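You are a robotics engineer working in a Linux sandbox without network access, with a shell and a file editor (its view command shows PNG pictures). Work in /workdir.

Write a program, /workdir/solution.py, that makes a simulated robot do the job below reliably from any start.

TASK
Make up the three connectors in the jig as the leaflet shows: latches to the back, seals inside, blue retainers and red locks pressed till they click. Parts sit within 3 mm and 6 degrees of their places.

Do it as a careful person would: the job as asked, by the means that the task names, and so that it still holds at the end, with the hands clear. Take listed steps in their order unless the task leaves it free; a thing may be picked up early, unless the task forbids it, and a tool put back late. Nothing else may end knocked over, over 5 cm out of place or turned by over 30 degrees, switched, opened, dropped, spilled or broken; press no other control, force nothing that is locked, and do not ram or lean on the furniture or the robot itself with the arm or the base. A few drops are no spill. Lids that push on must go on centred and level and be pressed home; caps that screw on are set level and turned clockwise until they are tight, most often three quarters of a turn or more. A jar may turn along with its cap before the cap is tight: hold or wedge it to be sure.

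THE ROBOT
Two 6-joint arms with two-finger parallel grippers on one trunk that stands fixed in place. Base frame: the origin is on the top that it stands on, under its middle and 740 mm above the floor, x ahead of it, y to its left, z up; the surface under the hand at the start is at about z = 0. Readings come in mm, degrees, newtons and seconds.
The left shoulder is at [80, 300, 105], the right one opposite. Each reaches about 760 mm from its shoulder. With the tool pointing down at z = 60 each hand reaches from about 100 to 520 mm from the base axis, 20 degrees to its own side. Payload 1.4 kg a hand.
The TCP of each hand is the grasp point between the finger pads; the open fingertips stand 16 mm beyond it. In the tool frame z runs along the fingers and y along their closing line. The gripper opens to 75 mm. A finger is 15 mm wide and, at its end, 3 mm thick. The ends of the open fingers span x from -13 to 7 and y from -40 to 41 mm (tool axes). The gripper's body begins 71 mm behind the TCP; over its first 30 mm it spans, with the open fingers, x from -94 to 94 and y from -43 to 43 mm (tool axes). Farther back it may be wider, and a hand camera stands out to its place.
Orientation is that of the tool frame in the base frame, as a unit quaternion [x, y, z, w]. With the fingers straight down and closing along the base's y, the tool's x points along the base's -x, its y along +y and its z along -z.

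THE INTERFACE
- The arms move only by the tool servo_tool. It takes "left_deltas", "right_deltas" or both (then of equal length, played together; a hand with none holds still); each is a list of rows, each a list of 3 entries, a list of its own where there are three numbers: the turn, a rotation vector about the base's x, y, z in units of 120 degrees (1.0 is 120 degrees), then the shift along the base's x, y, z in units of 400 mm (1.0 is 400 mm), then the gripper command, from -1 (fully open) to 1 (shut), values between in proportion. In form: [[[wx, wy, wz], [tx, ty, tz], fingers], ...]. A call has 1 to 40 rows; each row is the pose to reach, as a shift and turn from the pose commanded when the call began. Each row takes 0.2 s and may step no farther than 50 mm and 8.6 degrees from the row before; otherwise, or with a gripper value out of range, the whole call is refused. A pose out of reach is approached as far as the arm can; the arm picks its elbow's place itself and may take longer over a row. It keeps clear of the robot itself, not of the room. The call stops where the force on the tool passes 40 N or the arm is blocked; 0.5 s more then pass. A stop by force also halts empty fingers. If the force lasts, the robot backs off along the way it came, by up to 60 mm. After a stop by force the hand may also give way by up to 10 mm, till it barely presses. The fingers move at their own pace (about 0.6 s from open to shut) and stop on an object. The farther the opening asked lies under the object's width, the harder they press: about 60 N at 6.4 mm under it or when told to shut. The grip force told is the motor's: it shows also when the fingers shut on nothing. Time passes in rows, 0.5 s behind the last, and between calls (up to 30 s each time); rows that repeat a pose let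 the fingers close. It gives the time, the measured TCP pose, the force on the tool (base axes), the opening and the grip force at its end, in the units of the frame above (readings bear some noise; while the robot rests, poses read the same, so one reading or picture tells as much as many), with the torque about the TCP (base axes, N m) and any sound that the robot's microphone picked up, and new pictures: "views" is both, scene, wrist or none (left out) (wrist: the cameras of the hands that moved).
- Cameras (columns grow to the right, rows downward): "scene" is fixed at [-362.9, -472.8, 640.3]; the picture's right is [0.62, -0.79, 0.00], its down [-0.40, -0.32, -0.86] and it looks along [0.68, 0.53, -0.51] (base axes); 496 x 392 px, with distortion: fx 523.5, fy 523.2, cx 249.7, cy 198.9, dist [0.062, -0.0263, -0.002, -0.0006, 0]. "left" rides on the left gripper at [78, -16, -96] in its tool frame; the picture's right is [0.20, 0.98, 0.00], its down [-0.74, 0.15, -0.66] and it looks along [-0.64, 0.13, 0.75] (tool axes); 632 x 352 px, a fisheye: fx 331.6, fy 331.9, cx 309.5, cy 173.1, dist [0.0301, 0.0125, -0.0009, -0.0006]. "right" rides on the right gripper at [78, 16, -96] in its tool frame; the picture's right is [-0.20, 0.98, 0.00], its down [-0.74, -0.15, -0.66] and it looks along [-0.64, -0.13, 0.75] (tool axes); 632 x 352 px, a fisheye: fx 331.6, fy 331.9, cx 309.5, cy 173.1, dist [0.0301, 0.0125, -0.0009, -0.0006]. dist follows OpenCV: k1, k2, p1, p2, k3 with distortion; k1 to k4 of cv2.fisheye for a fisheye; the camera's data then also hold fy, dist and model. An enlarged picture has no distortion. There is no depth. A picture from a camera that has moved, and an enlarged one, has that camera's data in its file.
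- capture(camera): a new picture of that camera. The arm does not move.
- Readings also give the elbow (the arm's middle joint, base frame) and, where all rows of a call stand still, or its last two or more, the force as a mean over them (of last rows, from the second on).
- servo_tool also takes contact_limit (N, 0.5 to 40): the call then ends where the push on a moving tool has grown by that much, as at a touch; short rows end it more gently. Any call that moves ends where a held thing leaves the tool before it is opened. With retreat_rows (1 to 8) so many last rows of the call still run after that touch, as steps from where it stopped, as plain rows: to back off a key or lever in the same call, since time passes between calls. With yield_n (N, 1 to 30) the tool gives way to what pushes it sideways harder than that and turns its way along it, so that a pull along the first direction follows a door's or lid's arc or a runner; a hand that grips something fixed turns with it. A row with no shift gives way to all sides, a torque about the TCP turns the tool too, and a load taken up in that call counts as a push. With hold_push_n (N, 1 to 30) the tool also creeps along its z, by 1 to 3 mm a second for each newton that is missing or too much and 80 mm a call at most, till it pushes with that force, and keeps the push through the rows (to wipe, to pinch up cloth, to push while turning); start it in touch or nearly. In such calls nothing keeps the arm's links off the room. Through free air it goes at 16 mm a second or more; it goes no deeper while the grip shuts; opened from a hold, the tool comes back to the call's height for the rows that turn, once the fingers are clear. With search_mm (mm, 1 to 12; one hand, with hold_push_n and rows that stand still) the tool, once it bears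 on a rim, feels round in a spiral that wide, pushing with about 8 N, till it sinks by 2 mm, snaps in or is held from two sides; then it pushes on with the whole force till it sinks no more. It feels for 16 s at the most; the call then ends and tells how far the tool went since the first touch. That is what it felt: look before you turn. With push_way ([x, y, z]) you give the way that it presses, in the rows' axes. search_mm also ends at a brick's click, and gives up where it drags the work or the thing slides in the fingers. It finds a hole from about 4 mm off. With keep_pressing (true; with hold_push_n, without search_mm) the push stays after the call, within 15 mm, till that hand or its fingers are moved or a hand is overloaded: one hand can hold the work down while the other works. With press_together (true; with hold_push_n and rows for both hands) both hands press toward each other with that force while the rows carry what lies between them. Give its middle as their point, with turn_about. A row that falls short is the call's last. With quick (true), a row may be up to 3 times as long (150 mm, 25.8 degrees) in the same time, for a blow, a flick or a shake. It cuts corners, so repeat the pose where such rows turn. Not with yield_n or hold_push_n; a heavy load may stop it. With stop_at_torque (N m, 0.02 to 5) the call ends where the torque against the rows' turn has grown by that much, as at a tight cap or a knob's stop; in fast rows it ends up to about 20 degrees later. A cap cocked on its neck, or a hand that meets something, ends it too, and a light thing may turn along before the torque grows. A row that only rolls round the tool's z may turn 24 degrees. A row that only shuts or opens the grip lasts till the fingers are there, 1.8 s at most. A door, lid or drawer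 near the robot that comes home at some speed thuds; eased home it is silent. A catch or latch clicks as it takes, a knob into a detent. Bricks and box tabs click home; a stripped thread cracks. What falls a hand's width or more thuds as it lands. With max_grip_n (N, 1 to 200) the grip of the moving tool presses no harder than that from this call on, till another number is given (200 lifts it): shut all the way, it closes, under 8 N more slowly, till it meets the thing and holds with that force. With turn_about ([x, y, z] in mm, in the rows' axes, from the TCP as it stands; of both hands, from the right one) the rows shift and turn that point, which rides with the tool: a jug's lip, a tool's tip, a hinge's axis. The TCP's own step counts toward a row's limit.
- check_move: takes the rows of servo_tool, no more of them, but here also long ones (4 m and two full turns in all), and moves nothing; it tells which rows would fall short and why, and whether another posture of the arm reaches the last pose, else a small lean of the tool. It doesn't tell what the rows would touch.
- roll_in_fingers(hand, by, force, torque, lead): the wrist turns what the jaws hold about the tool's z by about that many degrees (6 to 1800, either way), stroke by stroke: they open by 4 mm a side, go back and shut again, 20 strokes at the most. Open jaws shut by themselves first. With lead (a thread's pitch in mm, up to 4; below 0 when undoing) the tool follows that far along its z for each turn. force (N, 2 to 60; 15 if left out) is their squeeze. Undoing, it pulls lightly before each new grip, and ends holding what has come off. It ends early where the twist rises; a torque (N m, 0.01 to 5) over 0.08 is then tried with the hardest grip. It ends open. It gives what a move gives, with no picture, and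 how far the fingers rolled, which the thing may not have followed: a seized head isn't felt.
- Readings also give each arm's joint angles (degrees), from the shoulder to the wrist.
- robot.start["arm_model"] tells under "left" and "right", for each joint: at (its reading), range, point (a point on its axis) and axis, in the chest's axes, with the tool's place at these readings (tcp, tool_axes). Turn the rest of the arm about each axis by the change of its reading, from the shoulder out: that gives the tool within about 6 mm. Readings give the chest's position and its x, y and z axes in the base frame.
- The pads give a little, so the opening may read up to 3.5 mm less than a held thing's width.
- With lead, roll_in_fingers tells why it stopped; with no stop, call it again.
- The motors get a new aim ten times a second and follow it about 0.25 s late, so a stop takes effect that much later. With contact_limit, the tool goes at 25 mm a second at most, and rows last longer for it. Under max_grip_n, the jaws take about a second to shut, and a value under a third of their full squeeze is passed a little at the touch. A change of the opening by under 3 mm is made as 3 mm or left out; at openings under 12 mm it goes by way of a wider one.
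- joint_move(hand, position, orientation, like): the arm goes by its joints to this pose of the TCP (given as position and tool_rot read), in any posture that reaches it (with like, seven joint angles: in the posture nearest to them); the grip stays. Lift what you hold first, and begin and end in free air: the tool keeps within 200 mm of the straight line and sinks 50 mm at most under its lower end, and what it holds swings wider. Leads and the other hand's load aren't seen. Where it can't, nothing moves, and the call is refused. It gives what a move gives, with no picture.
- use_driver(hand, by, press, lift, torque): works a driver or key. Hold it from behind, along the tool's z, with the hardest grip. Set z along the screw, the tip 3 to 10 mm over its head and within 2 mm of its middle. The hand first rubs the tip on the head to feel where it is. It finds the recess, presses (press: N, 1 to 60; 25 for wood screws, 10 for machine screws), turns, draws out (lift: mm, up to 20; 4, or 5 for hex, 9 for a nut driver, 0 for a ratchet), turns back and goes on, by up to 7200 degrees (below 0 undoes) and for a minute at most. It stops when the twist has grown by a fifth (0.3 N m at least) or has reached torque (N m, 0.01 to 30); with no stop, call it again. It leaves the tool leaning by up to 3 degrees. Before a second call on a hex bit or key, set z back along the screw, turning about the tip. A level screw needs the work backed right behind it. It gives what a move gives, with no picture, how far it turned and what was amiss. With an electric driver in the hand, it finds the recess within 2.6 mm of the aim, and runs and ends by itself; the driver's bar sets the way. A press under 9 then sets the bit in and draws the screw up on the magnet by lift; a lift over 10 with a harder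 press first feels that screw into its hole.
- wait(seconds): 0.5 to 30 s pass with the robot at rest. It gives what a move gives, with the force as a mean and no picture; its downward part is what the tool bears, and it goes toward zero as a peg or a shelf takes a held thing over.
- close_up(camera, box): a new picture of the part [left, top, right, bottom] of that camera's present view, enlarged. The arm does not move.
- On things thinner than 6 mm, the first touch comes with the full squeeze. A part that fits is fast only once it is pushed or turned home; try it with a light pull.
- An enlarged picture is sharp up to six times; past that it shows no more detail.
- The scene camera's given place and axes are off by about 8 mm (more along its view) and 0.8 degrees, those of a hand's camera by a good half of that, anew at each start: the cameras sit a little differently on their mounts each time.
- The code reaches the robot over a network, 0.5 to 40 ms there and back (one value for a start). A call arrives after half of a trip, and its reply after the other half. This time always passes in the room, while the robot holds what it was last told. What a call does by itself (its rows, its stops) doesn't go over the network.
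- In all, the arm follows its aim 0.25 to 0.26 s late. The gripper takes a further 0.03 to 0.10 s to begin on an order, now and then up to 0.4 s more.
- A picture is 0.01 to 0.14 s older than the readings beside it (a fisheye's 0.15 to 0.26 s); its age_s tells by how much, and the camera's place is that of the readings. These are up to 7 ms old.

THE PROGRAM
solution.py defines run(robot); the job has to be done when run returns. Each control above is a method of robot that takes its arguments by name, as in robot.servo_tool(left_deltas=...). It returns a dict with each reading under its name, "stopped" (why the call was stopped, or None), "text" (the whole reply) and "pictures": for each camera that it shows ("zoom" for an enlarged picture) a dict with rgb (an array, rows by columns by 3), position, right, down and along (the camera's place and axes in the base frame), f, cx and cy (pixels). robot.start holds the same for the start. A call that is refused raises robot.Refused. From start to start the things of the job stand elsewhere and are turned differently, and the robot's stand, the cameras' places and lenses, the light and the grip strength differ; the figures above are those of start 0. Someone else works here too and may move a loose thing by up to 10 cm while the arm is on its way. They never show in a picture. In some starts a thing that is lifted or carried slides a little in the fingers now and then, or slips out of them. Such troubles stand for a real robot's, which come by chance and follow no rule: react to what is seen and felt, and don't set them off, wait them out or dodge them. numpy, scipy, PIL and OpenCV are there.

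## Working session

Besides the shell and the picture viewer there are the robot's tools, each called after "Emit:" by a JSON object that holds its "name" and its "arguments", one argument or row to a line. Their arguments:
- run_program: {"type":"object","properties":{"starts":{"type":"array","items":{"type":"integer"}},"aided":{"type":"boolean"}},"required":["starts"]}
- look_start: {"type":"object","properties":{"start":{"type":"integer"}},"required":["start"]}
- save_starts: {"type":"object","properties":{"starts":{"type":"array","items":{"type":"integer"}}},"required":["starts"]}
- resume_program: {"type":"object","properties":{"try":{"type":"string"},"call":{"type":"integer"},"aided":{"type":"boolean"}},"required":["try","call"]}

Start 0 reads:
time_s: 0.0
left_position: [395.9, 295.1, 112.5]
left_tool_rot: [-0.002, 1.0, -0.004, -0.009]
left_ft_force: [-1.7, 0.6, -0.6]
left_ft_torque: [0.01, -0.03, 0.01]
left_width: 75.0
left_finger_force: 0.1
left_joint angles: [0.5, 25.3, 0.0, 76.6, 79.3, 89.5, 0.7]
left_elbow: [193.0, 299.0, 344.1]
right_position: [396.9, -295.5, 119.2]
right_tool_rot: [0.003, 1.0, 0.003, -0.017]
right_ft_force: [0.0, 0.8, -0.5]
right_ft_torque: [0.02, 0.01, -0.01]
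right_width: 75.0
right_finger_force: 0.3
right_joint angles: [0.4, 26.4, 0.0, 73.7, 81.9, 89.6, 0.8]
right_elbow: [197.0, -299.2, 342.0]
chest position: [0.2, -0.1, 104.9]
chest axes: [[1.0, 0.0, 0.0], [0.0, 1.0, 0.0], [0.0, 0.0, 1.0]]
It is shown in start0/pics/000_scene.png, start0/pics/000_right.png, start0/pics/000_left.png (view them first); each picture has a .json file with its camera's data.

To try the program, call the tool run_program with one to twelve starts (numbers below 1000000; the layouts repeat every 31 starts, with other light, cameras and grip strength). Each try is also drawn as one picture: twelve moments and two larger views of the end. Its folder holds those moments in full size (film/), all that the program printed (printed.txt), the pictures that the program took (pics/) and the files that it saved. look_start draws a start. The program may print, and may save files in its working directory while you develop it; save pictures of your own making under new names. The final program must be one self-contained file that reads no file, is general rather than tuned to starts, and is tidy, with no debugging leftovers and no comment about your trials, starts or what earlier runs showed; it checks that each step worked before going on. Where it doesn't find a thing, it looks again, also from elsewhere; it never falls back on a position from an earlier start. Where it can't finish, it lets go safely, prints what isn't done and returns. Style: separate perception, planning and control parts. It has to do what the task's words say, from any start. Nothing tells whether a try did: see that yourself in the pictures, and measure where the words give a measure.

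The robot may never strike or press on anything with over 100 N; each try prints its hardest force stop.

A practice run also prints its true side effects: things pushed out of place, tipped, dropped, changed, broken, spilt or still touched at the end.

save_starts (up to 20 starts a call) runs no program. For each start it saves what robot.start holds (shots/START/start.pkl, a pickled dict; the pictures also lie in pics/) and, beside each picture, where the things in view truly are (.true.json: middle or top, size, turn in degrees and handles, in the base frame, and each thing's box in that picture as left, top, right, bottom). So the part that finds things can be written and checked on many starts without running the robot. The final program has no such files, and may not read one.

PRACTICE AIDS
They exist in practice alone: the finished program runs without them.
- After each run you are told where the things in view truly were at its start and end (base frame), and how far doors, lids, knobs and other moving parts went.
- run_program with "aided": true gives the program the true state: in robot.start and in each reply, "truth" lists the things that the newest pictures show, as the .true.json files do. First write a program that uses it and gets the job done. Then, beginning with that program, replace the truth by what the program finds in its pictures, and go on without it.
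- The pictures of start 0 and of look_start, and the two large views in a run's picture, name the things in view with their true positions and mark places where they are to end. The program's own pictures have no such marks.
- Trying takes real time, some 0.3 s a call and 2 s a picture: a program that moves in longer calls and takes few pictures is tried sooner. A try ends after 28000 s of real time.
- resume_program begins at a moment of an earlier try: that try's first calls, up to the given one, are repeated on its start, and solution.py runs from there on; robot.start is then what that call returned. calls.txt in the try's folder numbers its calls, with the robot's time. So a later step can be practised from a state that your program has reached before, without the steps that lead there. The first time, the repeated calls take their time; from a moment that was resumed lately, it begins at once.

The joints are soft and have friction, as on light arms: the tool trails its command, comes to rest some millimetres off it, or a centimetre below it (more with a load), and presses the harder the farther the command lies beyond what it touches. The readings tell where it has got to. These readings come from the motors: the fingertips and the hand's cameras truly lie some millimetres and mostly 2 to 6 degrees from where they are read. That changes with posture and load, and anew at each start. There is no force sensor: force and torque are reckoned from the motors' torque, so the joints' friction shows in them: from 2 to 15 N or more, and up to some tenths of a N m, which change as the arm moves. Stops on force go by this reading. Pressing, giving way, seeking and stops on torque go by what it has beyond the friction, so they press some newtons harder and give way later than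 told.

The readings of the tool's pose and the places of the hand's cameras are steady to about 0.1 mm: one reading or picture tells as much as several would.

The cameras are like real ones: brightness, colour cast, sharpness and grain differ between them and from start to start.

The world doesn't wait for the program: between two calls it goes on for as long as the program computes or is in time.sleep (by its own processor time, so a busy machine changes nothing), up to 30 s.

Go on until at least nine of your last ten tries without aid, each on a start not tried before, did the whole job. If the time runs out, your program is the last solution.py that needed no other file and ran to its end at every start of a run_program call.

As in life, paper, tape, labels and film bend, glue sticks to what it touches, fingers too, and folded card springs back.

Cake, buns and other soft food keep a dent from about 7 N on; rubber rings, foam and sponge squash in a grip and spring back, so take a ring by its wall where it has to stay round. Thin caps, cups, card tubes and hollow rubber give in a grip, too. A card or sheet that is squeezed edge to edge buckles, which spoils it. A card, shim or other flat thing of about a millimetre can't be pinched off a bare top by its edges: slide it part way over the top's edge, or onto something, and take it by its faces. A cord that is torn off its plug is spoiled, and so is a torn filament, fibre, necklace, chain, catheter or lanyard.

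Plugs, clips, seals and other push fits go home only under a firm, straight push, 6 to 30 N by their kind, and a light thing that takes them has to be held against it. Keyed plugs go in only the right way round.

```bash
cd /workdir; ls -laR . | head -50; cat start0/pics/*.json; nproc; free -g; python3 -c "import cv2, scipy, numpy; print(cv2.__version__, scipy.__version__, numpy.__version__)"
```

```text
.:
total 16
drwxr-xr-x  4 agent agent 4096 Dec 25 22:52 .
drwxr-xr-x 22 root  root  4096 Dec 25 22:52 ..
drwxr-xr-x  2 agent agent 4096 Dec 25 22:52 pics
drwxr-xr-x  3 agent agent 4096 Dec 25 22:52 start0

./pics:
total 8
drwxr-xr-x 2 agent agent 4096 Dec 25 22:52 .
drwxr-xr-x 4 agent agent 4096 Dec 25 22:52 ..

./start0:
total 12
drwxr-xr-x 3 agent agent 4096 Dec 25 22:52 .
drwxr-xr-x 4 agent agent 4096 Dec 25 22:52 ..
drwxr-xr-x 2 agent agent 4096 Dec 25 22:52 pics

./start0/pics:
total 912
drwxr-xr-x 2 agent agent   4096 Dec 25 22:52 .
drwxr-xr-x 3 agent agent   4096 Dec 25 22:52 ..
-rw-r--r-- 1 agent agent    269 Jan  1  1970 000_left.json
-rw-r--r-- 1 agent agent 293476 Jan  1  1970 000_left.png
-rw-r--r-- 1 agent agent    274 Jan  1  1970 000_right.json
-rw-r--r-- 1 agent agent 308640 Jan  1  1970 000_right.png
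-rw-r--r-- 1 agent agent    274 Jan  1  1970 000_scene.json
-rw-r--r-- 1 agent agent 303787 Jan  1  1970 000_scene.png
{"position": [320.0, 279.5, 210.8], "right": [-0.2078, 0.9782, -0.0041], "down": [0.7505, 0.1621, 0.6407], "along": [0.6274, 0.13, -0.7678], "f": 331.6, "cx": 309.5, "cy": 173.1, "fy": 331.9, "dist": [0.0301, 0.0125, -0.0009, -0.0006], "model": "fisheye", "age_s": 0.2}{"position": [322.0, -280.3, 218.8], "right": [0.2076, 0.9782, -0.0003], "down": [0.7589, -0.1609, 0.631], "along": [0.6172, -0.1312, -0.7757], "f": 331.6, "cx": 309.5, "cy": 173.1, "fy": 331.9, "dist": [0.0301, 0.0125, -0.0009, -0.0006], "model": "fisheye", "age_s": 0.177}{"position": [-362.9, -472.8, 640.3], "right": [0.6166, -0.7872, 0.0], "down": [-0.4046, -0.3169, -0.8578], "along": [0.6753, 0.529, -0.5139], "f": 523.5, "cx": 249.7, "cy": 198.9, "fy": 523.2, "dist": [0.062, -0.0263, -0.002, -0.0006, 0], "model": "radial", "age_s": 0.043}2
               total        used        free      shared  buff/cache   available
Mem:               3           0           3           0           0           3
Swap:              0           0           0
4.12.0 1.16.1 2.3.5
```

View /workdir/start0/pics/000_scene.png

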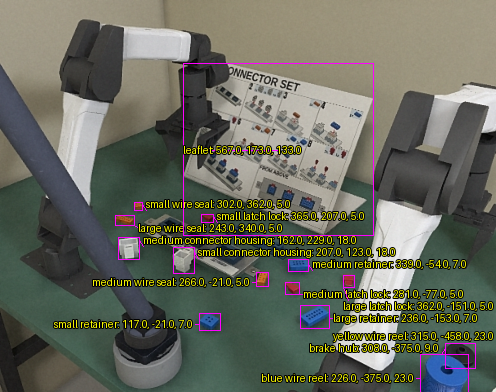

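View /workdir/start0/pics/000_right.png

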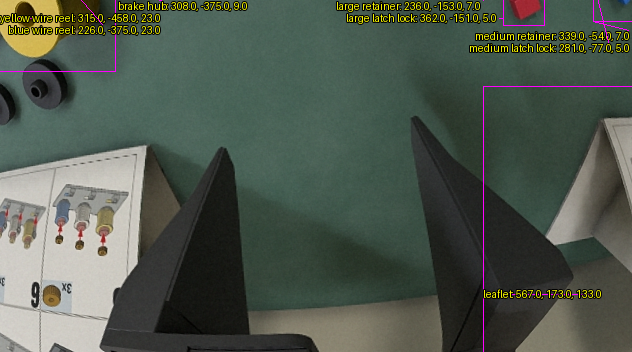

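View /workdir/start0/pics/000_left.png

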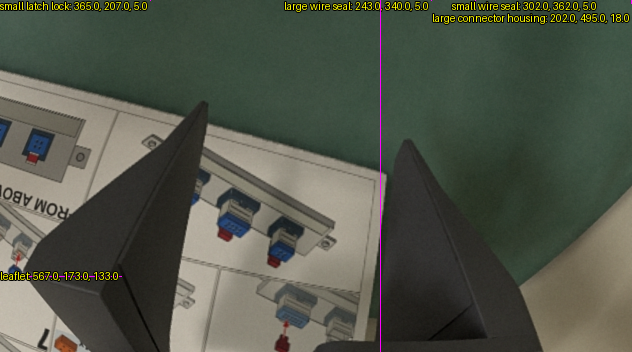

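Emit:
{"name": "save_starts", "arguments": {
  "starts": [0,1,2,3,4,5,6,7,8,9,10,11,12,13,14,15,16,17,18,19]
}}

```text
shots/0: start.pkl, pics/000_scene.true.json, pics/000_right.true.json, pics/000_left.true.json
shots/1: start.pkl, pics/000_scene.true.json, pics/000_right.true.json, pics/000_left.true.json
shots/2: start.pkl, pics/000_scene.true.json, pics/000_right.true.json, pics/000_left.true.json
shots/3: start.pkl, pics/000_scene.true.json, pics/000_right.true.json, pics/000_left.true.json
shots/4: start.pkl, pics/000_scene.true.json, pics/000_right.true.json, pics/000_left.true.json
shots/5: start.pkl, pics/000_scene.true.json, pics/000_right.true.json, pics/000_left.true.json
shots/6: start.pkl, pics/000_scene.true.json, pics/000_right.true.json, pics/000_left.true.json
shots/7: start.pkl, pics/000_scene.true.json, pics/000_right.true.json, pics/000_left.true.json
shots/8: start.pkl, pics/000_scene.true.json, pics/000_right.true.json, pics/000_left.true.json
shots/9: start.pkl, pics/000_scene.true.json, pics/000_right.true.json, pics/000_left.true.json
shots/10: start.pkl, pics/000_scene.true.json, pics/000_right.true.json, pics/000_left.true.json
shots/11: start.pkl, pics/000_scene.true.json, pics/000_right.true.json, pics/000_left.true.json
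shots/12: start.pkl, pics/000_scene.true.json, pics/000_right.true.json, pics/000_left.true.json
shots/13: start.pkl, pics/000_scene.true.json, pics/000_right.true.json, pics/000_left.true.json
shots/14: start.pkl, pics/000_scene.true.json, pics/000_right.true.json, pics/000_left.true.json
shots/15: start.pkl, pics/000_scene.true.json, pics/000_right.true.json, pics/000_left.true.json
shots/16: start.pkl, pics/000_scene.true.json, pics/000_right.true.json, pics/000_left.true.json
shots/17: start.pkl, pics/000_scene.true.json, pics/000_right.true.json, pics/000_left.true.json
shots/18: start.pkl, pics/000_scene.true.json, pics/000_right.true.json, pics/000_left.true.json
shots/19: start.pkl, pics/000_scene.true.json, pics/000_right.true.json, pics/000_left.true.json
```

Emit:
{"name": "look_start", "arguments": {
  "start": 1
}}

```text
time_s: 0.0
left_position: [397.0, 295.2, 124.4]
left_tool_rot: [-0.001, 1.0, -0.004, -0.008]
left_ft_force: [-0.4, -0.3, 0.7]
left_ft_torque: [-0.01, -0.01, -0.01]
left_width: 75.0
left_finger_force: 0.1
left_joint angles: [0.5, 25.5, 0.0, 73.6, 81.8, 89.4, 0.6]
left_elbow: [194.2, 298.9, 343.1]
right_position: [396.5, -295.1, 124.3]
right_tool_rot: [-0.001, 1.0, 0.004, -0.009]
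right_ft_force: [0.0, 0.0, -0.7]
right_ft_torque: [0.01, -0.01, -0.01]
right_width: 75.0
right_finger_force: 0.0
right_joint angles: [0.5, 25.5, 0.0, 73.6, 81.9, 89.5, 0.4]
right_elbow: [194.1, -299.1, 343.0]
chest position: [-0.0, -0.1, 105.1]
chest axes: [[1.0, 0.0, 0.0], [0.0, 1.0, 0.0], [0.0, 0.0, 1.0]]
pictures: runs/002_start1/pics/000_scene.png, runs/002_start1/pics/000_right.png, runs/002_start1/pics/000_left.png
```

```bash
cd /workdir; ls shots/0 shots/0/pics; python3 -c "
import json,pickle
for t in json.load(open('shots/0/pics/000_scene.true.json')): print(t)
s=pickle.load(open('shots/0/start.pkl','rb'))
for k,v in s.items():
    if k!='pictures': print(k,':',v)
print(s['pictures']['left'].keys())
"
```

```text
shots/0:
pics
start.pkl

shots/0/pics:
000_left.json
000_left.png
000_left.true.json
000_right.json
000_right.png
000_right.true.json
000_scene.json
000_scene.png
000_scene.true.json
time_s
things
stopped : None
text : time_s: 0.0
left_position: [395.9, 295.1, 112.5]
left_tool_rot: [-0.002, 1.0, -0.004, -0.009]
left_ft_force: [-1.7, 0.6, -0.6]
left_ft_torque: [0.01, -0.03, 0.01]
left_width: 75.0
left_finger_force: 0.1
left_joint angles: [0.5, 25.3, 0.0, 76.6, 79.3, 89.5, 0.7]
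left_elbow: [193.0, 299.0, 344.1]
right_position: [396.9, -295.5, 119.2]
right_tool_rot: [0.003, 1.0, 0.003, -0.017]
right_ft_force: [0.0, 0.8, -0.5]
right_ft_torque: [0.02, 0.01, -0.01]
right_width: 75.0
right_finger_force: 0.3
right_joint angles: [0.4, 26.4, 0.0, 73.7, 81.9, 89.6, 0.8]
right_elbow: [197.0, -299.2, 342.0]
chest position: [0.2, -0.1, 104.9]
chest axes: [[1.0, 0.0, 0.0], [0.0, 1.0, 0.0], [0.0, 0.0, 1.0]]
time_s : 0.0
left_position : [395.9, 295.1, 112.5]
left_tool_rot : [-0.002, 1.0, -0.004, -0.009]
left_ft_force : [-1.7, 0.6, -0.6]
left_ft_torque : [0.01, -0.03, 0.01]
left_width : 75.0
left_finger_force : 0.1
left_joint angles : [0.5, 25.3, 0.0, 76.6, 79.3, 89.5, 0.7]
left_elbow : [193.0, 299.0, 344.1]
right_position : [396.9, -295.5, 119.2]
right_tool_rot : [0.003, 1.0, 0.003, -0.017]
right_ft_force : [0.0, 0.8, -0.5]
right_ft_torque : [0.02, 0.01, -0.01]
right_width : 75.0
right_finger_force : 0.3
right_joint angles : [0.4, 26.4, 0.0, 73.7, 81.9, 89.6, 0.8]
right_elbow : [197.0, -299.2, 342.0]
chest position : [0.2, -0.1, 104.9]
chest axes : [[1.0, 0.0, 0.0], [0.0, 1.0, 0.0], [0.0, 0.0, 1.0]]
arm_model : {'left': {'at': [0.51, 25.27, 0.0, 76.6, 79.27, 89.5, 0.69], 'range': [[-148.0, 173.0], [-88.0, 118.0], [0.0, 0.0], [2.0, 175.0], [-88.0, 88.0], [2.0, 178.0], [-118.0, 118.0]], 'point': [[60.0, 300.0, -40.9], [80.0, 299.8, 0.0], [80.0, 299.8, 0.0], [192.7, 298.8, 238.8], [444.8, 296.6, 247.1], [482.8, 296.3, 172.4], [442.6, 296.3, 137.8]], 'axis': [[0.0, 0.0, -1.0], [0.0089, 1.0, 0.0], [0.0, 0.0, 0.0], [0.0089, 1.0, 0.0], [0.0089, 1.0, 0.0], [0.9998, -0.0089, -0.0198], [0.0199, 0.0086, 0.9998]], 'slides': [False, False, False, False, False, False, False], 'tcp': [396.0, 295.0, 7.7], 'tool_axes': [[-0.9998, -0.0032, 0.0199], [-0.0033, 1.0, -0.0085], [-0.0199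, -0.0086, -0.9998]]}, 'right': {'at': [0.45, 26.36, 0.0, 73.68, 81.86, 89.61, 0.83], 'range': [[-148.0, 173.0], [-88.0, 118.0], [0.0, 0.0], [2.0, 175.0], [-88.0, 88.0], [2.0, 178.0], [-118.0, 118.0]], 'point': [[60.0, -300.0, -40.9], [80.0, -299.8, 0.0], [80.0, -299.8, 0.0], [197.2, -298.9, 236.6], [448.9, -296.9, 253.0], [485.9, -296.7, 177.7], [445.3, -296.8, 143.7]], 'axis': [[0.0, 0.0, 1.0], [-0.0078, 1.0, 0.0], [0.0, 0.0, 0.0], [-0.0078, 1.0, 0.0], [-0.0078, 1.0, 0.0], [-0.9994, -0.0078, 0.0332], [-0.0332, 0.0065, -0.9994]], 'slides': [False, False, False, False, False, False, False], 'tcp': [396.9, -295.6, 14.3], 'tool_axes': [[-0.9994, 0.0066, 0.0333], [0.0068, 1.0, 0.0063], [-0.0332, 0.0065, -0.9994]]}}
dict_keys(['position', 'right', 'down', 'along', 'f', 'cx', 'cy', 'fy', 'dist', 'model', 'age_s', 'rgb'])
```

View /workdir/runs/002_start1/pics/000_scene.png

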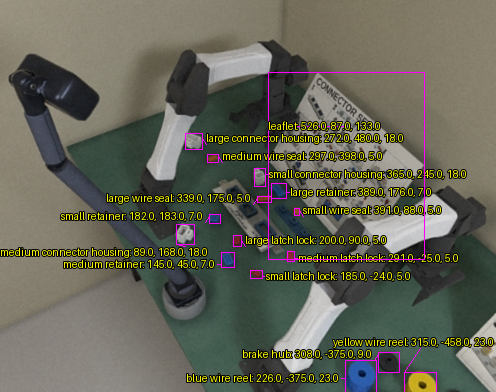

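```bash
cd /workdir; python3 -c "
import json,pickle
for c in ['scene','left','right']:
  print(c)
  for t in json.load(open('shots/0/pics/000_%s.true.json'%c))['things']: print(t)
for i in range(20):
  s=pickle.load(open('shots/%d/start.pkl'%i,'rb'))
  p=s['pictures']['scene']
  print(i,p['position'],p['along'],p['f'],p['rgb'].shape,s['left_position'],s['right_position'], s['pictures']['left']['f'],s['pictures']['left']['cx'],s['pictures']['left']['rgb'].shape)
"
```

```text
scene
{'name': 'small connector housing', 'centre': [207.0, 123.0, 18.0], 'size': [26.0, 36.0, 36.0], 'yaw': -84.0, 'tilt': 0, 'foot_top_z': [0.0, 36.0], 'box': [173, 247, 194, 273]}
{'name': 'small wire seal', 'centre': [302.0, 362.0, 5.0], 'size': [19.0, 15.0, 10.0], 'yaw': -124.0, 'tilt': 0, 'foot_top_z': [0.0, 10.0], 'box': [134, 202, 142, 210]}
{'name': 'medium connector housing', 'centre': [162.0, 229.0, 18.0], 'size': [36.0, 36.0, 36.0], 'yaw': 140.0, 'tilt': 0, 'foot_top_z': [0.0, 36.0], 'box': [118, 237, 139, 259]}
{'name': 'medium wire seal', 'centre': [266.0, -21.0, 5.0], 'size': [29.0, 15.0, 10.0], 'yaw': -155.0, 'tilt': 0, 'foot_top_z': [0.0, 10.0], 'box': [256, 272, 268, 286]}
{'name': 'large connector housing', 'centre': [202.0, 495.0, 18.0], 'size': [46.0, 36.0, 36.0], 'yaw': 40.0, 'tilt': 0, 'foot_top_z': [0.0, 36.0]}
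{'name': 'large wire seal', 'centre': [243.0, 340.0, 5.0], 'size': [39.0, 15.0, 10.0], 'yaw': 104.0, 'tilt': 0, 'foot_top_z': [0.0, 10.0], 'box': [115, 215, 134, 225]}
{'name': 'small retainer', 'centre': [117.0, -21.0, 7.0], 'size': [26.0, 22.0, 14.0], 'yaw': -87.0, 'tilt': 0, 'foot_top_z': [0.0, 15.0], 'box': [199, 313, 220, 330]}
{'name': 'small latch lock', 'centre': [365.0, 207.0, 5.0], 'size': [14.0, 9.0, 28.0], 'yaw': -3.0, 'tilt': 90, 'foot_top_z': [0.0, 9.0], 'box': [201, 214, 213, 222]}
{'name': 'medium retainer', 'centre': [339.0, -54.0, 7.0], 'size': [36.0, 22.0, 14.0], 'yaw': -47.0, 'tilt': 0, 'foot_top_z': [0.0, 15.0], 'box': [288, 259, 308, 271]}
{'name': 'medium latch lock', 'centre': [281.0, -77.0, 5.0], 'size': [16.0, 9.0, 28.0], 'yaw': -16.0, 'tilt': 90, 'foot_top_z': [0.0, 9.0], 'box': [285, 282, 299, 294]}
{'name': 'large retainer', 'centre': [236.0, -153.0, 7.0], 'size': [46.0, 22.0, 14.0], 'yaw': -16.0, 'tilt': 0, 'foot_top_z': [0.0, 15.0], 'box': [300, 305, 329, 328]}
{'name': 'large latch lock', 'centre': [362.0, -151.0, 5.0], 'size': [19.0, 9.0, 28.0], 'yaw': 119.0, 'tilt': 90, 'foot_top_z': [0.0, 9.0], 'box': [343, 275, 354, 287]}
{'name': 'brake hub', 'centre': [308.0, -375.0, 9.0], 'size': [42.0, 42.0, 18.0], 'yaw': -180.0, 'tilt': 0, 'foot_top_z': [0.0, 18.0], 'box': [445, 343, 475, 368]}
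{'name': 'leaflet', 'centre': [567.0, 173.0, 133.0], 'size': [420.0, 193.0, 265.0], 'yaw': -91.0, 'tilt': 0, 'foot_top_z': [0.0, 265.0], 'box': [183, 63, 373, 235]}
{'name': 'yellow wire reel', 'centre': [315.0, -458.0, 23.0], 'size': [56.0, 56.0, 46.0], 'yaw': 180.0, 'tilt': 0, 'foot_top_z': [0.0, 46.0], 'box': [497, 349, 507, 386]}
{'name': 'blue wire reel', 'centre': [226.0, -375.0, 23.0], 'size': [56.0, 56.0, 46.0], 'yaw': -180.0, 'tilt': 0, 'foot_top_z': [0.0, 46.0], 'box': [420, 354, 468, 400]}
left
{'name': 'small connector housing', 'centre': [207.0, 123.0, 18.0], 'size': [26.0, 36.0, 36.0], 'yaw': -84.0, 'tilt': 0, 'foot_top_z': [0.0, 36.0]}
{'name': 'small wire seal', 'centre': [302.0, 362.0, 5.0], 'size': [19.0, 15.0, 10.0], 'yaw': -124.0, 'tilt': 0, 'foot_top_z': [0.0, 10.0], 'box': [452, -77, 499, -25]}
{'name': 'medium connector housing', 'centre': [162.0, 229.0, 18.0], 'size': [36.0, 36.0, 36.0], 'yaw': 140.0, 'tilt': 0, 'foot_top_z': [0.0, 36.0]}
{'name': 'medium wire seal', 'centre': [266.0, -21.0, 5.0], 'size': [29.0, 15.0, 10.0], 'yaw': -155.0, 'tilt': 0, 'foot_top_z': [0.0, 10.0]}
{'name': 'large connector housing', 'centre': [202.0, 495.0, 18.0], 'size': [46.0, 36.0, 36.0], 'yaw': 40.0, 'tilt': 0, 'foot_top_z': [0.0, 36.0], 'box': [630, -96, 676, -22]}
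{'name': 'large wire seal', 'centre': [243.0, 340.0, 5.0], 'size': [39.0, 15.0, 10.0], 'yaw': 104.0, 'tilt': 0, 'foot_top_z': [0.0, 10.0], 'box': [435, -189, 539, -126]}
{'name': 'small retainer', 'centre': [117.0, -21.0, 7.0], 'size': [26.0, 22.0, 14.0], 'yaw': -87.0, 'tilt': 0, 'foot_top_z': [0.0, 15.0]}
{'name': 'small latch lock', 'centre': [365.0, 207.0, 5.0], 'size': [14.0, 9.0, 28.0], 'yaw': -3.0, 'tilt': 90, 'foot_top_z': [0.0, 9.0], 'box': [151, -62, 208, -20]}
{'name': 'medium retainer', 'centre': [339.0, -54.0, 7.0], 'size': [36.0, 22.0, 14.0], 'yaw': -47.0, 'tilt': 0, 'foot_top_z': [0.0, 15.0]}
{'name': 'medium latch lock', 'centre': [281.0, -77.0, 5.0], 'size': [16.0, 9.0, 28.0], 'yaw': -16.0, 'tilt': 90, 'foot_top_z': [0.0, 9.0]}
{'name': 'large retainer', 'centre': [236.0, -153.0, 7.0], 'size': [46.0, 22.0, 14.0], 'yaw': -16.0, 'tilt': 0, 'foot_top_z': [0.0, 15.0]}
{'name': 'large latch lock', 'centre': [362.0, -151.0, 5.0], 'size': [19.0, 9.0, 28.0], 'yaw': 119.0, 'tilt': 90, 'foot_top_z': [0.0, 9.0]}
{'name': 'brake hub', 'centre': [308.0, -375.0, 9.0], 'size': [42.0, 42.0, 18.0], 'yaw': -180.0, 'tilt': 0, 'foot_top_z': [0.0, 18.0]}
{'name': 'leaflet', 'centre': [567.0, 173.0, 133.0], 'size': [420.0, 193.0, 265.0], 'yaw': -91.0, 'tilt': 0, 'foot_top_z': [0.0, 265.0], 'box': [-78, -9, 380, 560]}
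{'name': 'yellow wire reel', 'centre': [315.0, -458.0, 23.0], 'size': [56.0, 56.0, 46.0], 'yaw': 180.0, 'tilt': 0, 'foot_top_z': [0.0, 46.0]}
{'name': 'blue wire reel', 'centre': [226.0, -375.0, 23.0], 'size': [56.0, 56.0, 46.0], 'yaw': -180.0, 'tilt': 0, 'foot_top_z': [0.0, 46.0]}
right
{'name': 'small connector housing', 'centre': [207.0, 123.0, 18.0], 'size': [26.0, 36.0, 36.0], 'yaw': -84.0, 'tilt': 0, 'foot_top_z': [0.0, 36.0]}
{'name': 'small wire seal', 'centre': [302.0, 362.0, 5.0], 'size': [19.0, 15.0, 10.0], 'yaw': -124.0, 'tilt': 0, 'foot_top_z': [0.0, 10.0]}
{'name': 'medium connector housing', 'centre': [162.0, 229.0, 18.0], 'size': [36.0, 36.0, 36.0], 'yaw': 140.0, 'tilt': 0, 'foot_top_z': [0.0, 36.0]}
{'name': 'medium wire seal', 'centre': [266.0, -21.0, 5.0], 'size': [29.0, 15.0, 10.0], 'yaw': -155.0, 'tilt': 0, 'foot_top_z': [0.0, 10.0]}
{'name': 'large connector housing', 'centre': [202.0, 495.0, 18.0], 'size': [46.0, 36.0, 36.0], 'yaw': 40.0, 'tilt': 0, 'foot_top_z': [0.0, 36.0]}
{'name': 'large wire seal', 'centre': [243.0, 340.0, 5.0], 'size': [39.0, 15.0, 10.0], 'yaw': 104.0, 'tilt': 0, 'foot_top_z': [0.0, 10.0]}
{'name': 'small retainer', 'centre': [117.0, -21.0, 7.0], 'size': [26.0, 22.0, 14.0], 'yaw': -87.0, 'tilt': 0, 'foot_top_z': [0.0, 15.0]}
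{'name': 'small latch lock', 'centre': [365.0, 207.0, 5.0], 'size': [14.0, 9.0, 28.0], 'yaw': -3.0, 'tilt': 90, 'foot_top_z': [0.0, 9.0]}
{'name': 'medium retainer', 'centre': [339.0, -54.0, 7.0], 'size': [36.0, 22.0, 14.0], 'yaw': -47.0, 'tilt': 0, 'foot_top_z': [0.0, 15.0], 'box': [593, -68, 664, 21]}
{'name': 'medium latch lock', 'centre': [281.0, -77.0, 5.0], 'size': [16.0, 9.0, 28.0], 'yaw': -16.0, 'tilt': 90, 'foot_top_z': [0.0, 9.0], 'box': [578, -139, 639, -80]}
{'name': 'large retainer', 'centre': [236.0, -153.0, 7.0], 'size': [46.0, 22.0, 14.0], 'yaw': -16.0, 'tilt': 0, 'foot_top_z': [0.0, 15.0], 'box': [487, -199, 562, -145]}
{'name': 'large latch lock', 'centre': [362.0, -151.0, 5.0], 'size': [19.0, 9.0, 28.0], 'yaw': 119.0, 'tilt': 90, 'foot_top_z': [0.0, 9.0], 'box': [503, -31, 544, 25]}
{'name': 'brake hub', 'centre': [308.0, -375.0, 9.0], 'size': [42.0, 42.0, 18.0], 'yaw': -180.0, 'tilt': 0, 'foot_top_z': [0.0, 18.0], 'box': [118, -94, 204, -10]}
{'name': 'leaflet', 'centre': [567.0, 173.0, 133.0], 'size': [420.0, 193.0, 265.0], 'yaw': -91.0, 'tilt': 0, 'foot_top_z': [0.0, 265.0], 'box': [483, 86, 704, 502]}
{'name': 'yellow wire reel', 'centre': [315.0, -458.0, 23.0], 'size': [56.0, 56.0, 46.0], 'yaw': 180.0, 'tilt': 0, 'foot_top_z': [0.0, 46.0], 'box': [-21, -61, 115, 71]}
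{'name': 'blue wire reel', 'centre': [226.0, -375.0, 23.0], 'size': [56.0, 56.0, 46.0], 'yaw': -180.0, 'tilt': 0, 'foot_top_z': [0.0, 46.0], 'box': [8, -214, 197, -85]}
0 [-362.9 -472.8  640.3] [ 0.6753  0.529  -0.5139] 523.5 (392, 496, 3) [395.9, 295.1, 112.5] [396.9, -295.5, 119.2] 331.6 309.5 (352, 632, 3)
1 [-203.3 -650.2 1100.2] [ 0.3562  0.5761 -0.7357] 523.5 (392, 496, 3) [397.0, 295.2, 124.4] [396.5, -295.1, 124.3] 331.6 309.5 (352, 632, 3)
2 [-383.4 -245.7  743.8] [ 0.6172  0.4401 -0.6522] 449.4 (392, 496, 3) [397.5, 295.3, 107.2] [397.0, -295.7, 119.8] 331.6 309.5 (352, 632, 3)
3 [-110.6 -346.6  861.7] [ 0.3407  0.5127 -0.7881] 521.0 (392, 496, 3) [396.1, 295.1, 120.5] [396.4, -295.5, 126.4] 331.6 309.5 (352, 632, 3)
4 [-214.  -836.3  884.9] [ 0.3504  0.7147 -0.6053] 523.5 (392, 496, 3) [398.6, 294.9, 119.6] [397.7, -295.9, 118.9] 331.6 309.5 (352, 632, 3)
5 [-150.2 -514.4  698.7] [ 0.4741  0.612  -0.633 ] 504.7 (392, 496, 3) [396.9, 295.3, 118.1] [397.0, -295.1, 119.1] 331.6 309.5 (352, 632, 3)
6 [-287.1   89.9  910.7] [ 0.5226  0.104  -0.8462] 521.8 (392, 496, 3) [396.9, 295.3, 108.3] [306.6, -298.2, 127.3] 331.6 309.5 (352, 632, 3)
7 [-670.4 -505.6  924.8] [ 0.6753  0.5035 -0.5389] 523.5 (392, 496, 3) [396.3, 295.5, 132.3] [396.0, -294.5, 120.0] 331.6 309.5 (352, 632, 3)
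8 [ -25.5 -473.6  836.6] [ 0.2718  0.617  -0.7385] 465.7 (392, 496, 3) [397.5, 294.9, 113.8] [398.5, -295.6, 119.7] 331.6 309.5 (352, 632, 3)
9 [ -80.6 -488.   767.1] [ 0.3412  0.6657 -0.6636] 523.5 (392, 496, 3) [393.4, 295.0, 115.3] [397.0, -295.4, 119.4] 331.6 309.5 (352, 632, 3)
10 [ -93.5 -456.4  884.1] [ 0.244   0.6702 -0.701 ] 523.5 (392, 496, 3) [396.0, 295.3, 112.4] [396.8, -295.8, 118.9] 331.6 309.5 (352, 632, 3)
11 [-200.5 -807.2  976.7] [ 0.306   0.7122 -0.6317] 523.5 (392, 496, 3) [395.6, 294.7, 118.0] [394.8, -295.6, 124.5] 331.6 309.5 (352, 632, 3)
12 [-184.1 -197.3  979.7] [ 0.392   0.4964 -0.7746] 523.5 (392, 496, 3) [189.0, 629.8, 109.5] [396.1, -295.4, 119.6] 331.6 309.5 (352, 632, 3)
13 [-198.6  502.6  912.1] [ 0.3586 -0.3482 -0.8661] 393.6 (392, 496, 3) [397.2, 295.2, 113.1] [397.1, -296.1, 119.3] 331.6 309.5 (352, 632, 3)
14 [-148.  -504.8  758.7] [ 0.3359  0.675  -0.6569] 523.5 (392, 496, 3) [392.7, 295.1, 114.1] [397.7, -295.5, 118.9] 331.6 309.5 (352, 632, 3)
15 [-175.7 -486.5  792.9] [ 0.3914  0.6221 -0.6781] 519.3 (392, 496, 3) [396.8, 295.1, 118.3] [396.4, -294.9, 119.2] 331.6 309.5 (352, 632, 3)
16 [-263.  -314.9  895.5] [ 0.4226  0.5956 -0.6831] 523.5 (392, 496, 3) [189.3, 628.8, 110.3] [397.1, -295.9, 119.5] 331.6 309.5 (352, 632, 3)
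17 [-222.4 -382.2  840.9] [ 0.4503  0.527  -0.7208] 499.5 (392, 496, 3) [396.0, 296.0, 112.7] [396.6, -296.3, 119.4] 331.6 309.5 (352, 632, 3)
18 [-135.9  486.5 1383.3] [ 0.2826 -0.2418 -0.9283] 523.5 (392, 496, 3) [391.8, 295.1, 114.6] [396.6, -295.8, 119.2] 331.6 309.5 (352, 632, 3)
19 [-141.1 -574.4 1219.9] [ 0.2989  0.5426 -0.7851] 523.5 (392, 496, 3) [188.4, 629.7, 113.9] [394.4, -295.2, 120.9] 331.6 309.5 (352, 632, 3)
```

```bash
cd /workdir; mkdir -p tmp; python3 -c "
import pickle,cv2,numpy as np
ims=[]
for i in range(20):
  s=pickle.load(open('shots/%d/start.pkl'%i,'rb'))
  im=s['pictures']['scene']['rgb'].copy()
  cv2.putText(im,str(i),(5,25),0,0.8,(255,255,0),2)
  ims.append(im)
for k in range(2):
  m=np.vstack([np.hstack(ims[k*9+r*3:k*9+r*3+3]) for r in range(3)])
  cv2.imwrite('tmp/m%d.png'%k,m[:,:,::-1])
"
```

```text
(no output)
```

View /workdir/tmp/m0.png

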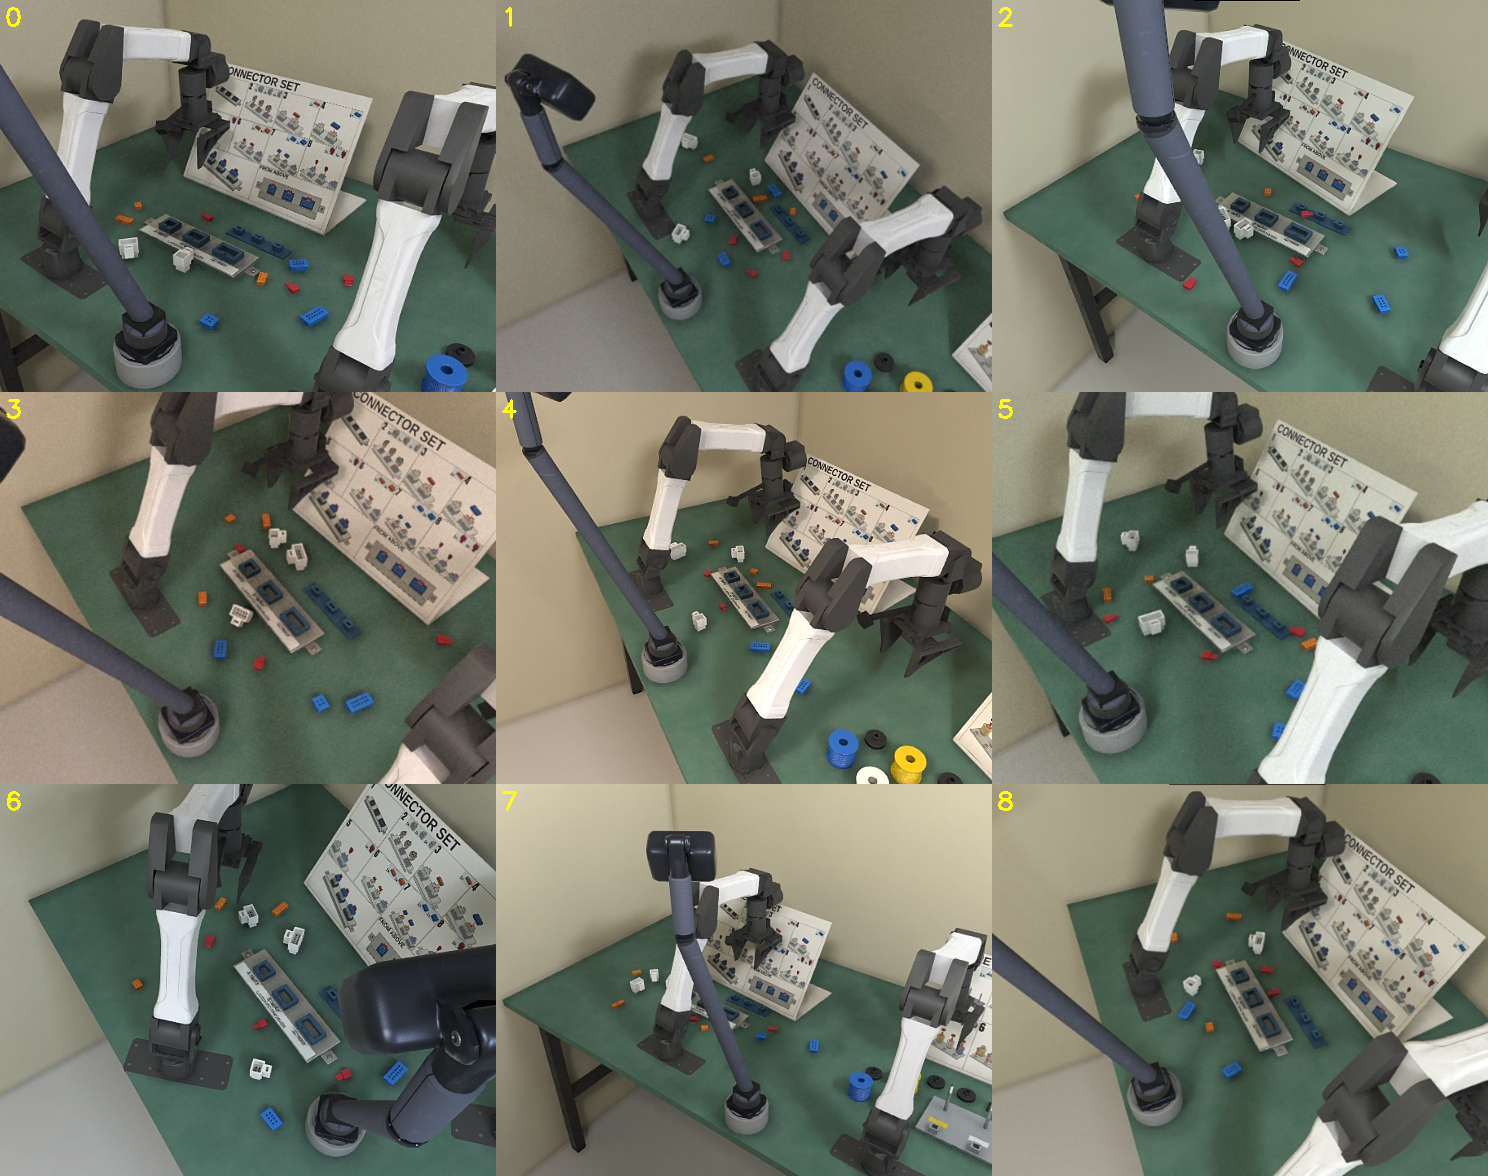

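View /workdir/tmp/m1.png

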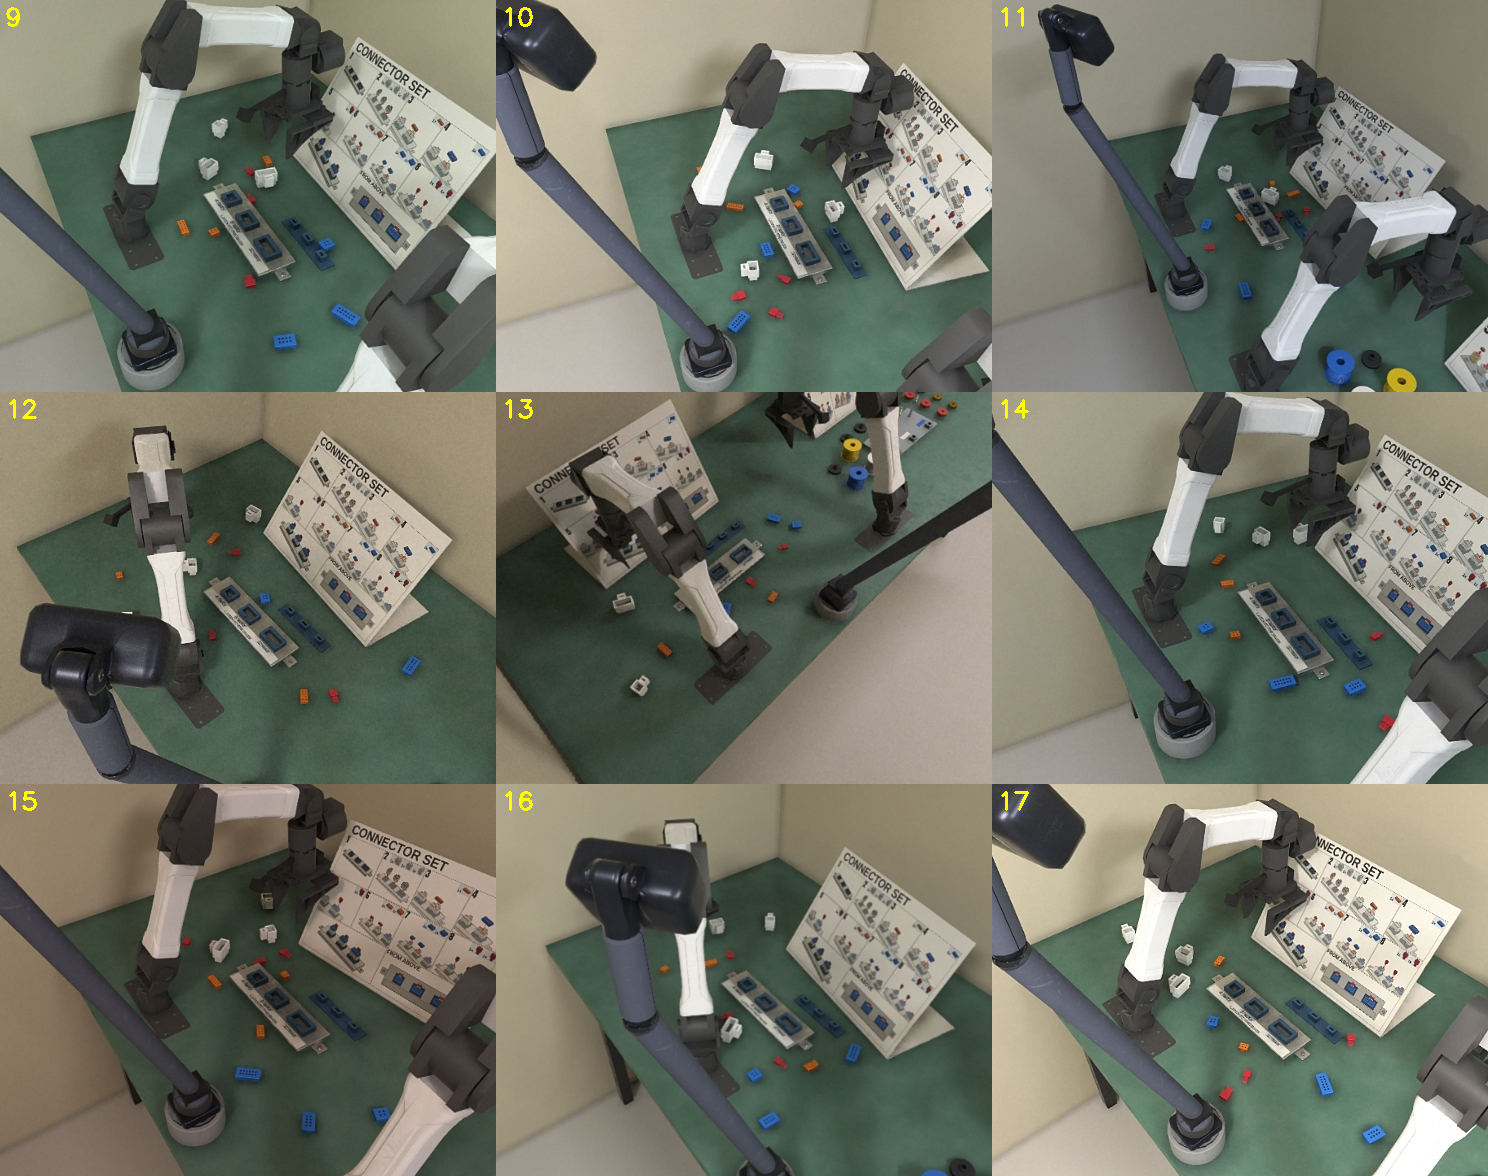

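```bash
cd /workdir; cat > solution.py <<'EOF'
def run(robot):
    r = robot.close_up(camera="scene", box=[260,30,460,260])
    print(r['text'])
    print({k:v for k,v in r['pictures']['zoom'].items() if k!='rgb'}, r['pictures']['zoom']['rgb'].shape)
    for b in ([290,40,380,130],[360,80,450,170],[265,100,355,190],[330,130,420,220],[200,175,335,285]):
        robot.close_up(camera="scene", box=b)
    print([m for m in dir(robot) if not m.startswith('_')])
EOF
python3 -c "
import json,pickle
import numpy as np
for i in range(20):
  T=json.load(open('shots/%d/pics/000_scene.true.json'%i))['things']
  print(i,' '.join('%s:(%d,%d,%d,t%d)'%(''.join(w[0] for w in t['name'].split()),t['centre'][0],t['centre'][1],t['yaw'],t['tilt']) for t in T))
"
```

```text
0 sch:(207,123,-84,t0) sws:(302,362,-124,t0) mch:(162,229,140,t0) mws:(266,-21,-155,t0) lch:(202,495,40,t0) lws:(243,340,104,t0) sr:(117,-21,-87,t0) sll:(365,207,-3,t90) mr:(339,-54,-47,t0) mll:(281,-77,-16,t90) lr:(236,-153,-16,t0) lll:(362,-151,119,t90) bh:(308,-375,-180,t0) l:(567,173,-91,t0) ywr:(315,-458,180,t0) bwr:(226,-375,-180,t0)
1 sch:(365,245,-11,t0) sws:(391,88,55,t0) mch:(89,168,-143,t0) mws:(297,398,-178,t0) lch:(272,480,117,t0) lws:(339,175,-25,t0) sr:(182,183,-37,t0) sll:(185,-24,30,t90) mr:(145,45,82,t0) mll:(291,-25,-36,t90) lr:(389,176,89,t0) lll:(200,90,-45,t90) bh:(308,-375,-180,t0) ywr:(315,-458,180,t0) bwr:(226,-375,-180,t0) l:(526,87,-92,t0)
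2 sch:(361,437,110,t0) sws:(369,212,-150,t0) mch:(211,171,168,t0) mws:(255,446,109,t0) lch:(206,238,56,t0) lws:(175,458,-21,t0) sr:(361,-137,40,t0) sll:(351,89,-140,t90) mr:(209,-154,48,t0) mll:(210,36,-2,t90) lr:(151,21,4,t0) lll:(34,182,-87,t90) bh:(308,-375,-180,t0) l:(555,187,-104,t0) ywr:(315,-458,180,t0) bwr:(226,-375,-180,t0)
3 sch:(374,267,-121,t0) sws:(325,387,-168,t0) mch:(194,140,117,t35) mws:(157,226,62,t0) lch:(374,200,68,t0) lws:(391,335,-120,t0) sr:(213,-90,-98,t0) sll:(294,299,-5,t88) mr:(123,101,54,t0) mll:(171,39,-58,t90) lr:(271,-127,-8,t0) lll:(495,-116,-131,t90) bh:(308,-375,-180,t0) ywr:(315,-458,180,t0) bwr:(226,-375,-180,t0) l:(575,143,-86,t0)
4 sch:(121,96,8,t0) sws:(350,243,-49,t0) mch:(338,325,69,t0) mws:(306,431,-24,t0) lch:(183,421,15,t0) lws:(345,170,-33,t0) sr:(299,-56,0,t0) sll:(205,131,-178,t90) mr:(247,-197,28,t0) mll:(230,292,-58,t90) lr:(221,-45,-31,t0) lll:(379,-17,91,t94) bh:(308,-375,-180,t0) ywr:(315,-458,180,t0) bwr:(226,-375,-180,t0) l:(576,158,-78,t0)
5 sch:(353,304,-38,t0) sws:(238,306,-28,t0) mch:(271,450,48,t0) mws:(378,-60,-9,t0) lch:(162,155,169,t0) lws:(139,311,-112,t0) sr:(200,-176,37,t0) sll:(113,240,-93,t90) mr:(279,-130,-164,t0) mll:(209,32,-140,t90) lr:(373,145,3,t0) lll:(384,-19,26,t93) bh:(308,-375,-180,t0) ywr:(315,-458,180,t0) bwr:(226,-375,-180,t0) l:(557,137,-95,t0)
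6 sch:(70,144,177,t0) sws:(209,429,-132,t0) mch:(416,243,32,t0) mws:(452,312,-18,t0) lch:(375,135,-8,t0) lws:(464,179,-34,t0) sll:(168,166,39,t90) mr:(-11,109,48,t0) mll:(98,-5,35,t90) lr:(120,-98,146,t0) lll:(344,311,87,t90) l:(453,-70,-140,t0)
7 sch:(290,586,135,t0) sws:(195,293,-45,t0) mch:(221,587,174,t0) mws:(288,669,-28,t0) lch:(303,513,-156,t0) lws:(128,580,-7,t0) sr:(255,139,115,t0) sll:(308,132,-144,t90) mll:(210,342,-157,t90) lr:(307,-1,-154,t0) l:(492,306,-95,t0) bh:(371,-312,-180,t0) ywr:(315,-258,180,t0) bh:(371,-385,-180,t0) bh:(308,-175,-180,t0) wg:(368,-458,-90,t0)
8 sch:(161,245,-66,t0) sws:(157,125,78,t0) mws:(174,435,75,t0) lch:(358,319,56,t0) lws:(351,452,148,t0) sr:(381,-171,67,t0) sll:(329,160,85,t90) mr:(159,2,-170,t0) mll:(245,297,-139,t90) lr:(126,185,-137,t0) lll:(349,234,-126,t90) bh:(308,-375,-180,t0) ywr:(315,-458,180,t0) bwr:(226,-375,-180,t0) l:(556,139,-86,t0) bh:(371,-512,-180,t0)
9 sch:(367,532,-63,t0) sws:(205,217,-177,t0) mch:(272,400,22,t0) mws:(415,376,-98,t0) lch:(373,301,169,t0) lws:(155,258,84,t0) sr:(386,81,0,t0) sll:(318,276,-1,t90) mr:(203,-71,-19,t0) mll:(361,361,11,t90) lr:(323,-74,113,t0) lll:(212,73,-16,t90) bh:(308,-325,-180,t0) ywr:(315,-408,180,t0) bwr:(226,-325,-180,t0) bh:(371,-462,-180,t0)
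10 sch:(140,167,76,t0) sws:(322,324,-166,t0) mch:(387,264,-92,t0) mws:(146,526,1,t0) lch:(299,490,-32,t0) lws:(178,368,150,t0) sr:(330,370,117,t0) sll:(204,134,36,t90) mr:(198,215,86,t0) mll:(158,61,-142,t90) lr:(80,65,-148,t0) lll:(100,126,90,t90) ywr:(315,-358,180,t0) bh:(308,-275,-180,t0) l:(541,225,-95,t0) bh:(371,-412,-180,t0)
11 sws:(372,307,70,t0) mch:(257,394,-58,t0) mws:(221,201,94,t0) lch:(338,242,-53,t0) lws:(409,239,-177,t0) sr:(348,-116,-89,t0) sll:(325,162,142,t90) mr:(124,205,54,t0) mll:(102,123,72,t90) lr:(131,-51,82,t0) lll:(409,154,157,t90) bh:(308,-325,-180,t0) ywr:(315,-408,180,t0) bwr:(226,-325,-180,t0) bh:(371,-462,-180,t0) l:(561,139,-85,t0)
12 sch:(245,558,58,t0) sws:(98,646,-107,t0) mch:(483,612,106,t0) mws:(242,126,-130,t0) lch:(43,492,-125,t0) lws:(356,614,-157,t0) sr:(337,375,-118,t0) sll:(179,368,-30,t90) mr:(126,392,-165,t0) mll:(293,89,153,t90) lr:(474,41,12,t0) lll:(371,541,59,t90) bh:(371,-312,-180,t0) ywr:(315,-258,180,t0) bh:(371,-385,-180,t0) bh:(308,-175,-180,t0)
13 sch:(167,486,-167,t0) sws:(345,164,105,t0) mch:(328,210,178,t0) mws:(124,100,-75,t0) lch:(372,389,-115,t0) lws:(205,393,-174,t0) sr:(241,-119,-128,t0) sll:(216,-35,-25,t90) mr:(302,-90,-154,t0) mll:(388,186,138,t90) lr:(178,219,130,t0) lll:(195,108,96,t90) bh:(308,-375,-180,t0) l:(555,191,-87,t0) ywr:(315,-458,180,t0) bwr:(226,-375,-180,t0)
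14 sch:(295,521,145,t0) sws:(171,167,-13,t0) mch:(367,433,106,t0) mws:(225,321,166,t0) lch:(469,406,8,t0) lws:(244,410,34,t0) sr:(124,207,-171,t0) sll:(429,42,-84,t90) mr:(306,-50,1,t0) mll:(310,-177,80,t90) lr:(194,14,-8,t0) lll:(311,-135,107,t90) bh:(308,-375,-180,t0) ywr:(315,-458,180,t0) bwr:(226,-375,-180,t0) l:(570,142,-91,t0)
15 sch:(380,346,74,t0) sws:(339,216,83,t0) mch:(457,456,152,t0) mws:(201,106,-121,t0) lch:(253,363,34,t0) lws:(197,286,91,t0) sr:(268,-170,156,t0) sll:(317,289,80,t90) mr:(155,-114,51,t0) mll:(214,451,-47,t90) lr:(123,27,139,t0) lll:(384,277,-170,t90) bh:(308,-375,-180,t0) ywr:(315,-458,180,t0) bwr:(226,-375,-180,t0) bh:(371,-512,-180,t0)
16 sch:(478,597,-40,t0) sws:(147,611,14,t0) mch:(345,662,165,t0) mws:(245,157,-5,t0) lch:(160,327,-149,t0) lws:(252,563,-14,t0) sr:(131,206,-2,t0) sll:(198,201,-171,t90) mr:(89,103,-3,t0) mll:(182,382,81,t90) lr:(338,127,-150,t0) lll:(316,562,-23,t90) bh:(371,-312,-180,t0) ywr:(315,-258,180,t0) bh:(371,-385,-180,t0) wg:(368,-458,-90,t0)
17 sch:(190,552,-7,t0) sws:(192,98,122,t0) mch:(257,394,-74,t0) mws:(313,336,-156,t0) lch:(183,323,17,t0) sr:(182,191,37,t0) sll:(150,40,124,t90) mr:(243,-201,169,t0) mll:(376,-32,129,t90) lr:(252,-72,63,t0) lll:(96,36,-75,t90) bh:(308,-375,-180,t0) l:(528,144,-90,t0) ywr:(315,-458,180,t0) bwr:(226,-375,-180,t0) bh:(371,-512,-180,t0)
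18 sch:(414,391,163,t0) sws:(95,447,19,t0) mch:(163,389,46,t0) mws:(384,-11,174,t0) lch:(331,427,38,t0) lws:(144,235,32,t0) sr:(311,57,29,t0) sll:(220,92,-81,t90) mr:(291,-43,23,t0) mll:(65,119,-67,t90) lr:(354,299,-57,t0) lll:(154,108,-102,t90) ywr:(315,-358,180,t0) bh:(308,-275,-180,t0) bh:(371,-412,-180,t0) l:(568,288,-90,t0)
19 sch:(138,419,146,t0) sws:(317,439,-91,t0) mch:(388,301,177,t0) mws:(261,536,-103,t0) lch:(199,279,166,t0) lws:(378,511,160,t0) sr:(327,130,-162,t0) sll:(79,135,123,t90) mr:(127,18,-17,t0) mll:(245,424,-18,t90) lr:(144,191,-76,t0) lll:(348,9,-131,t90) ywr:(315,-358,180,t0) bh:(308,-275,-180,t0) bh:(371,-412,-180,t0) bwr:(226,-275,-180,t0)
```

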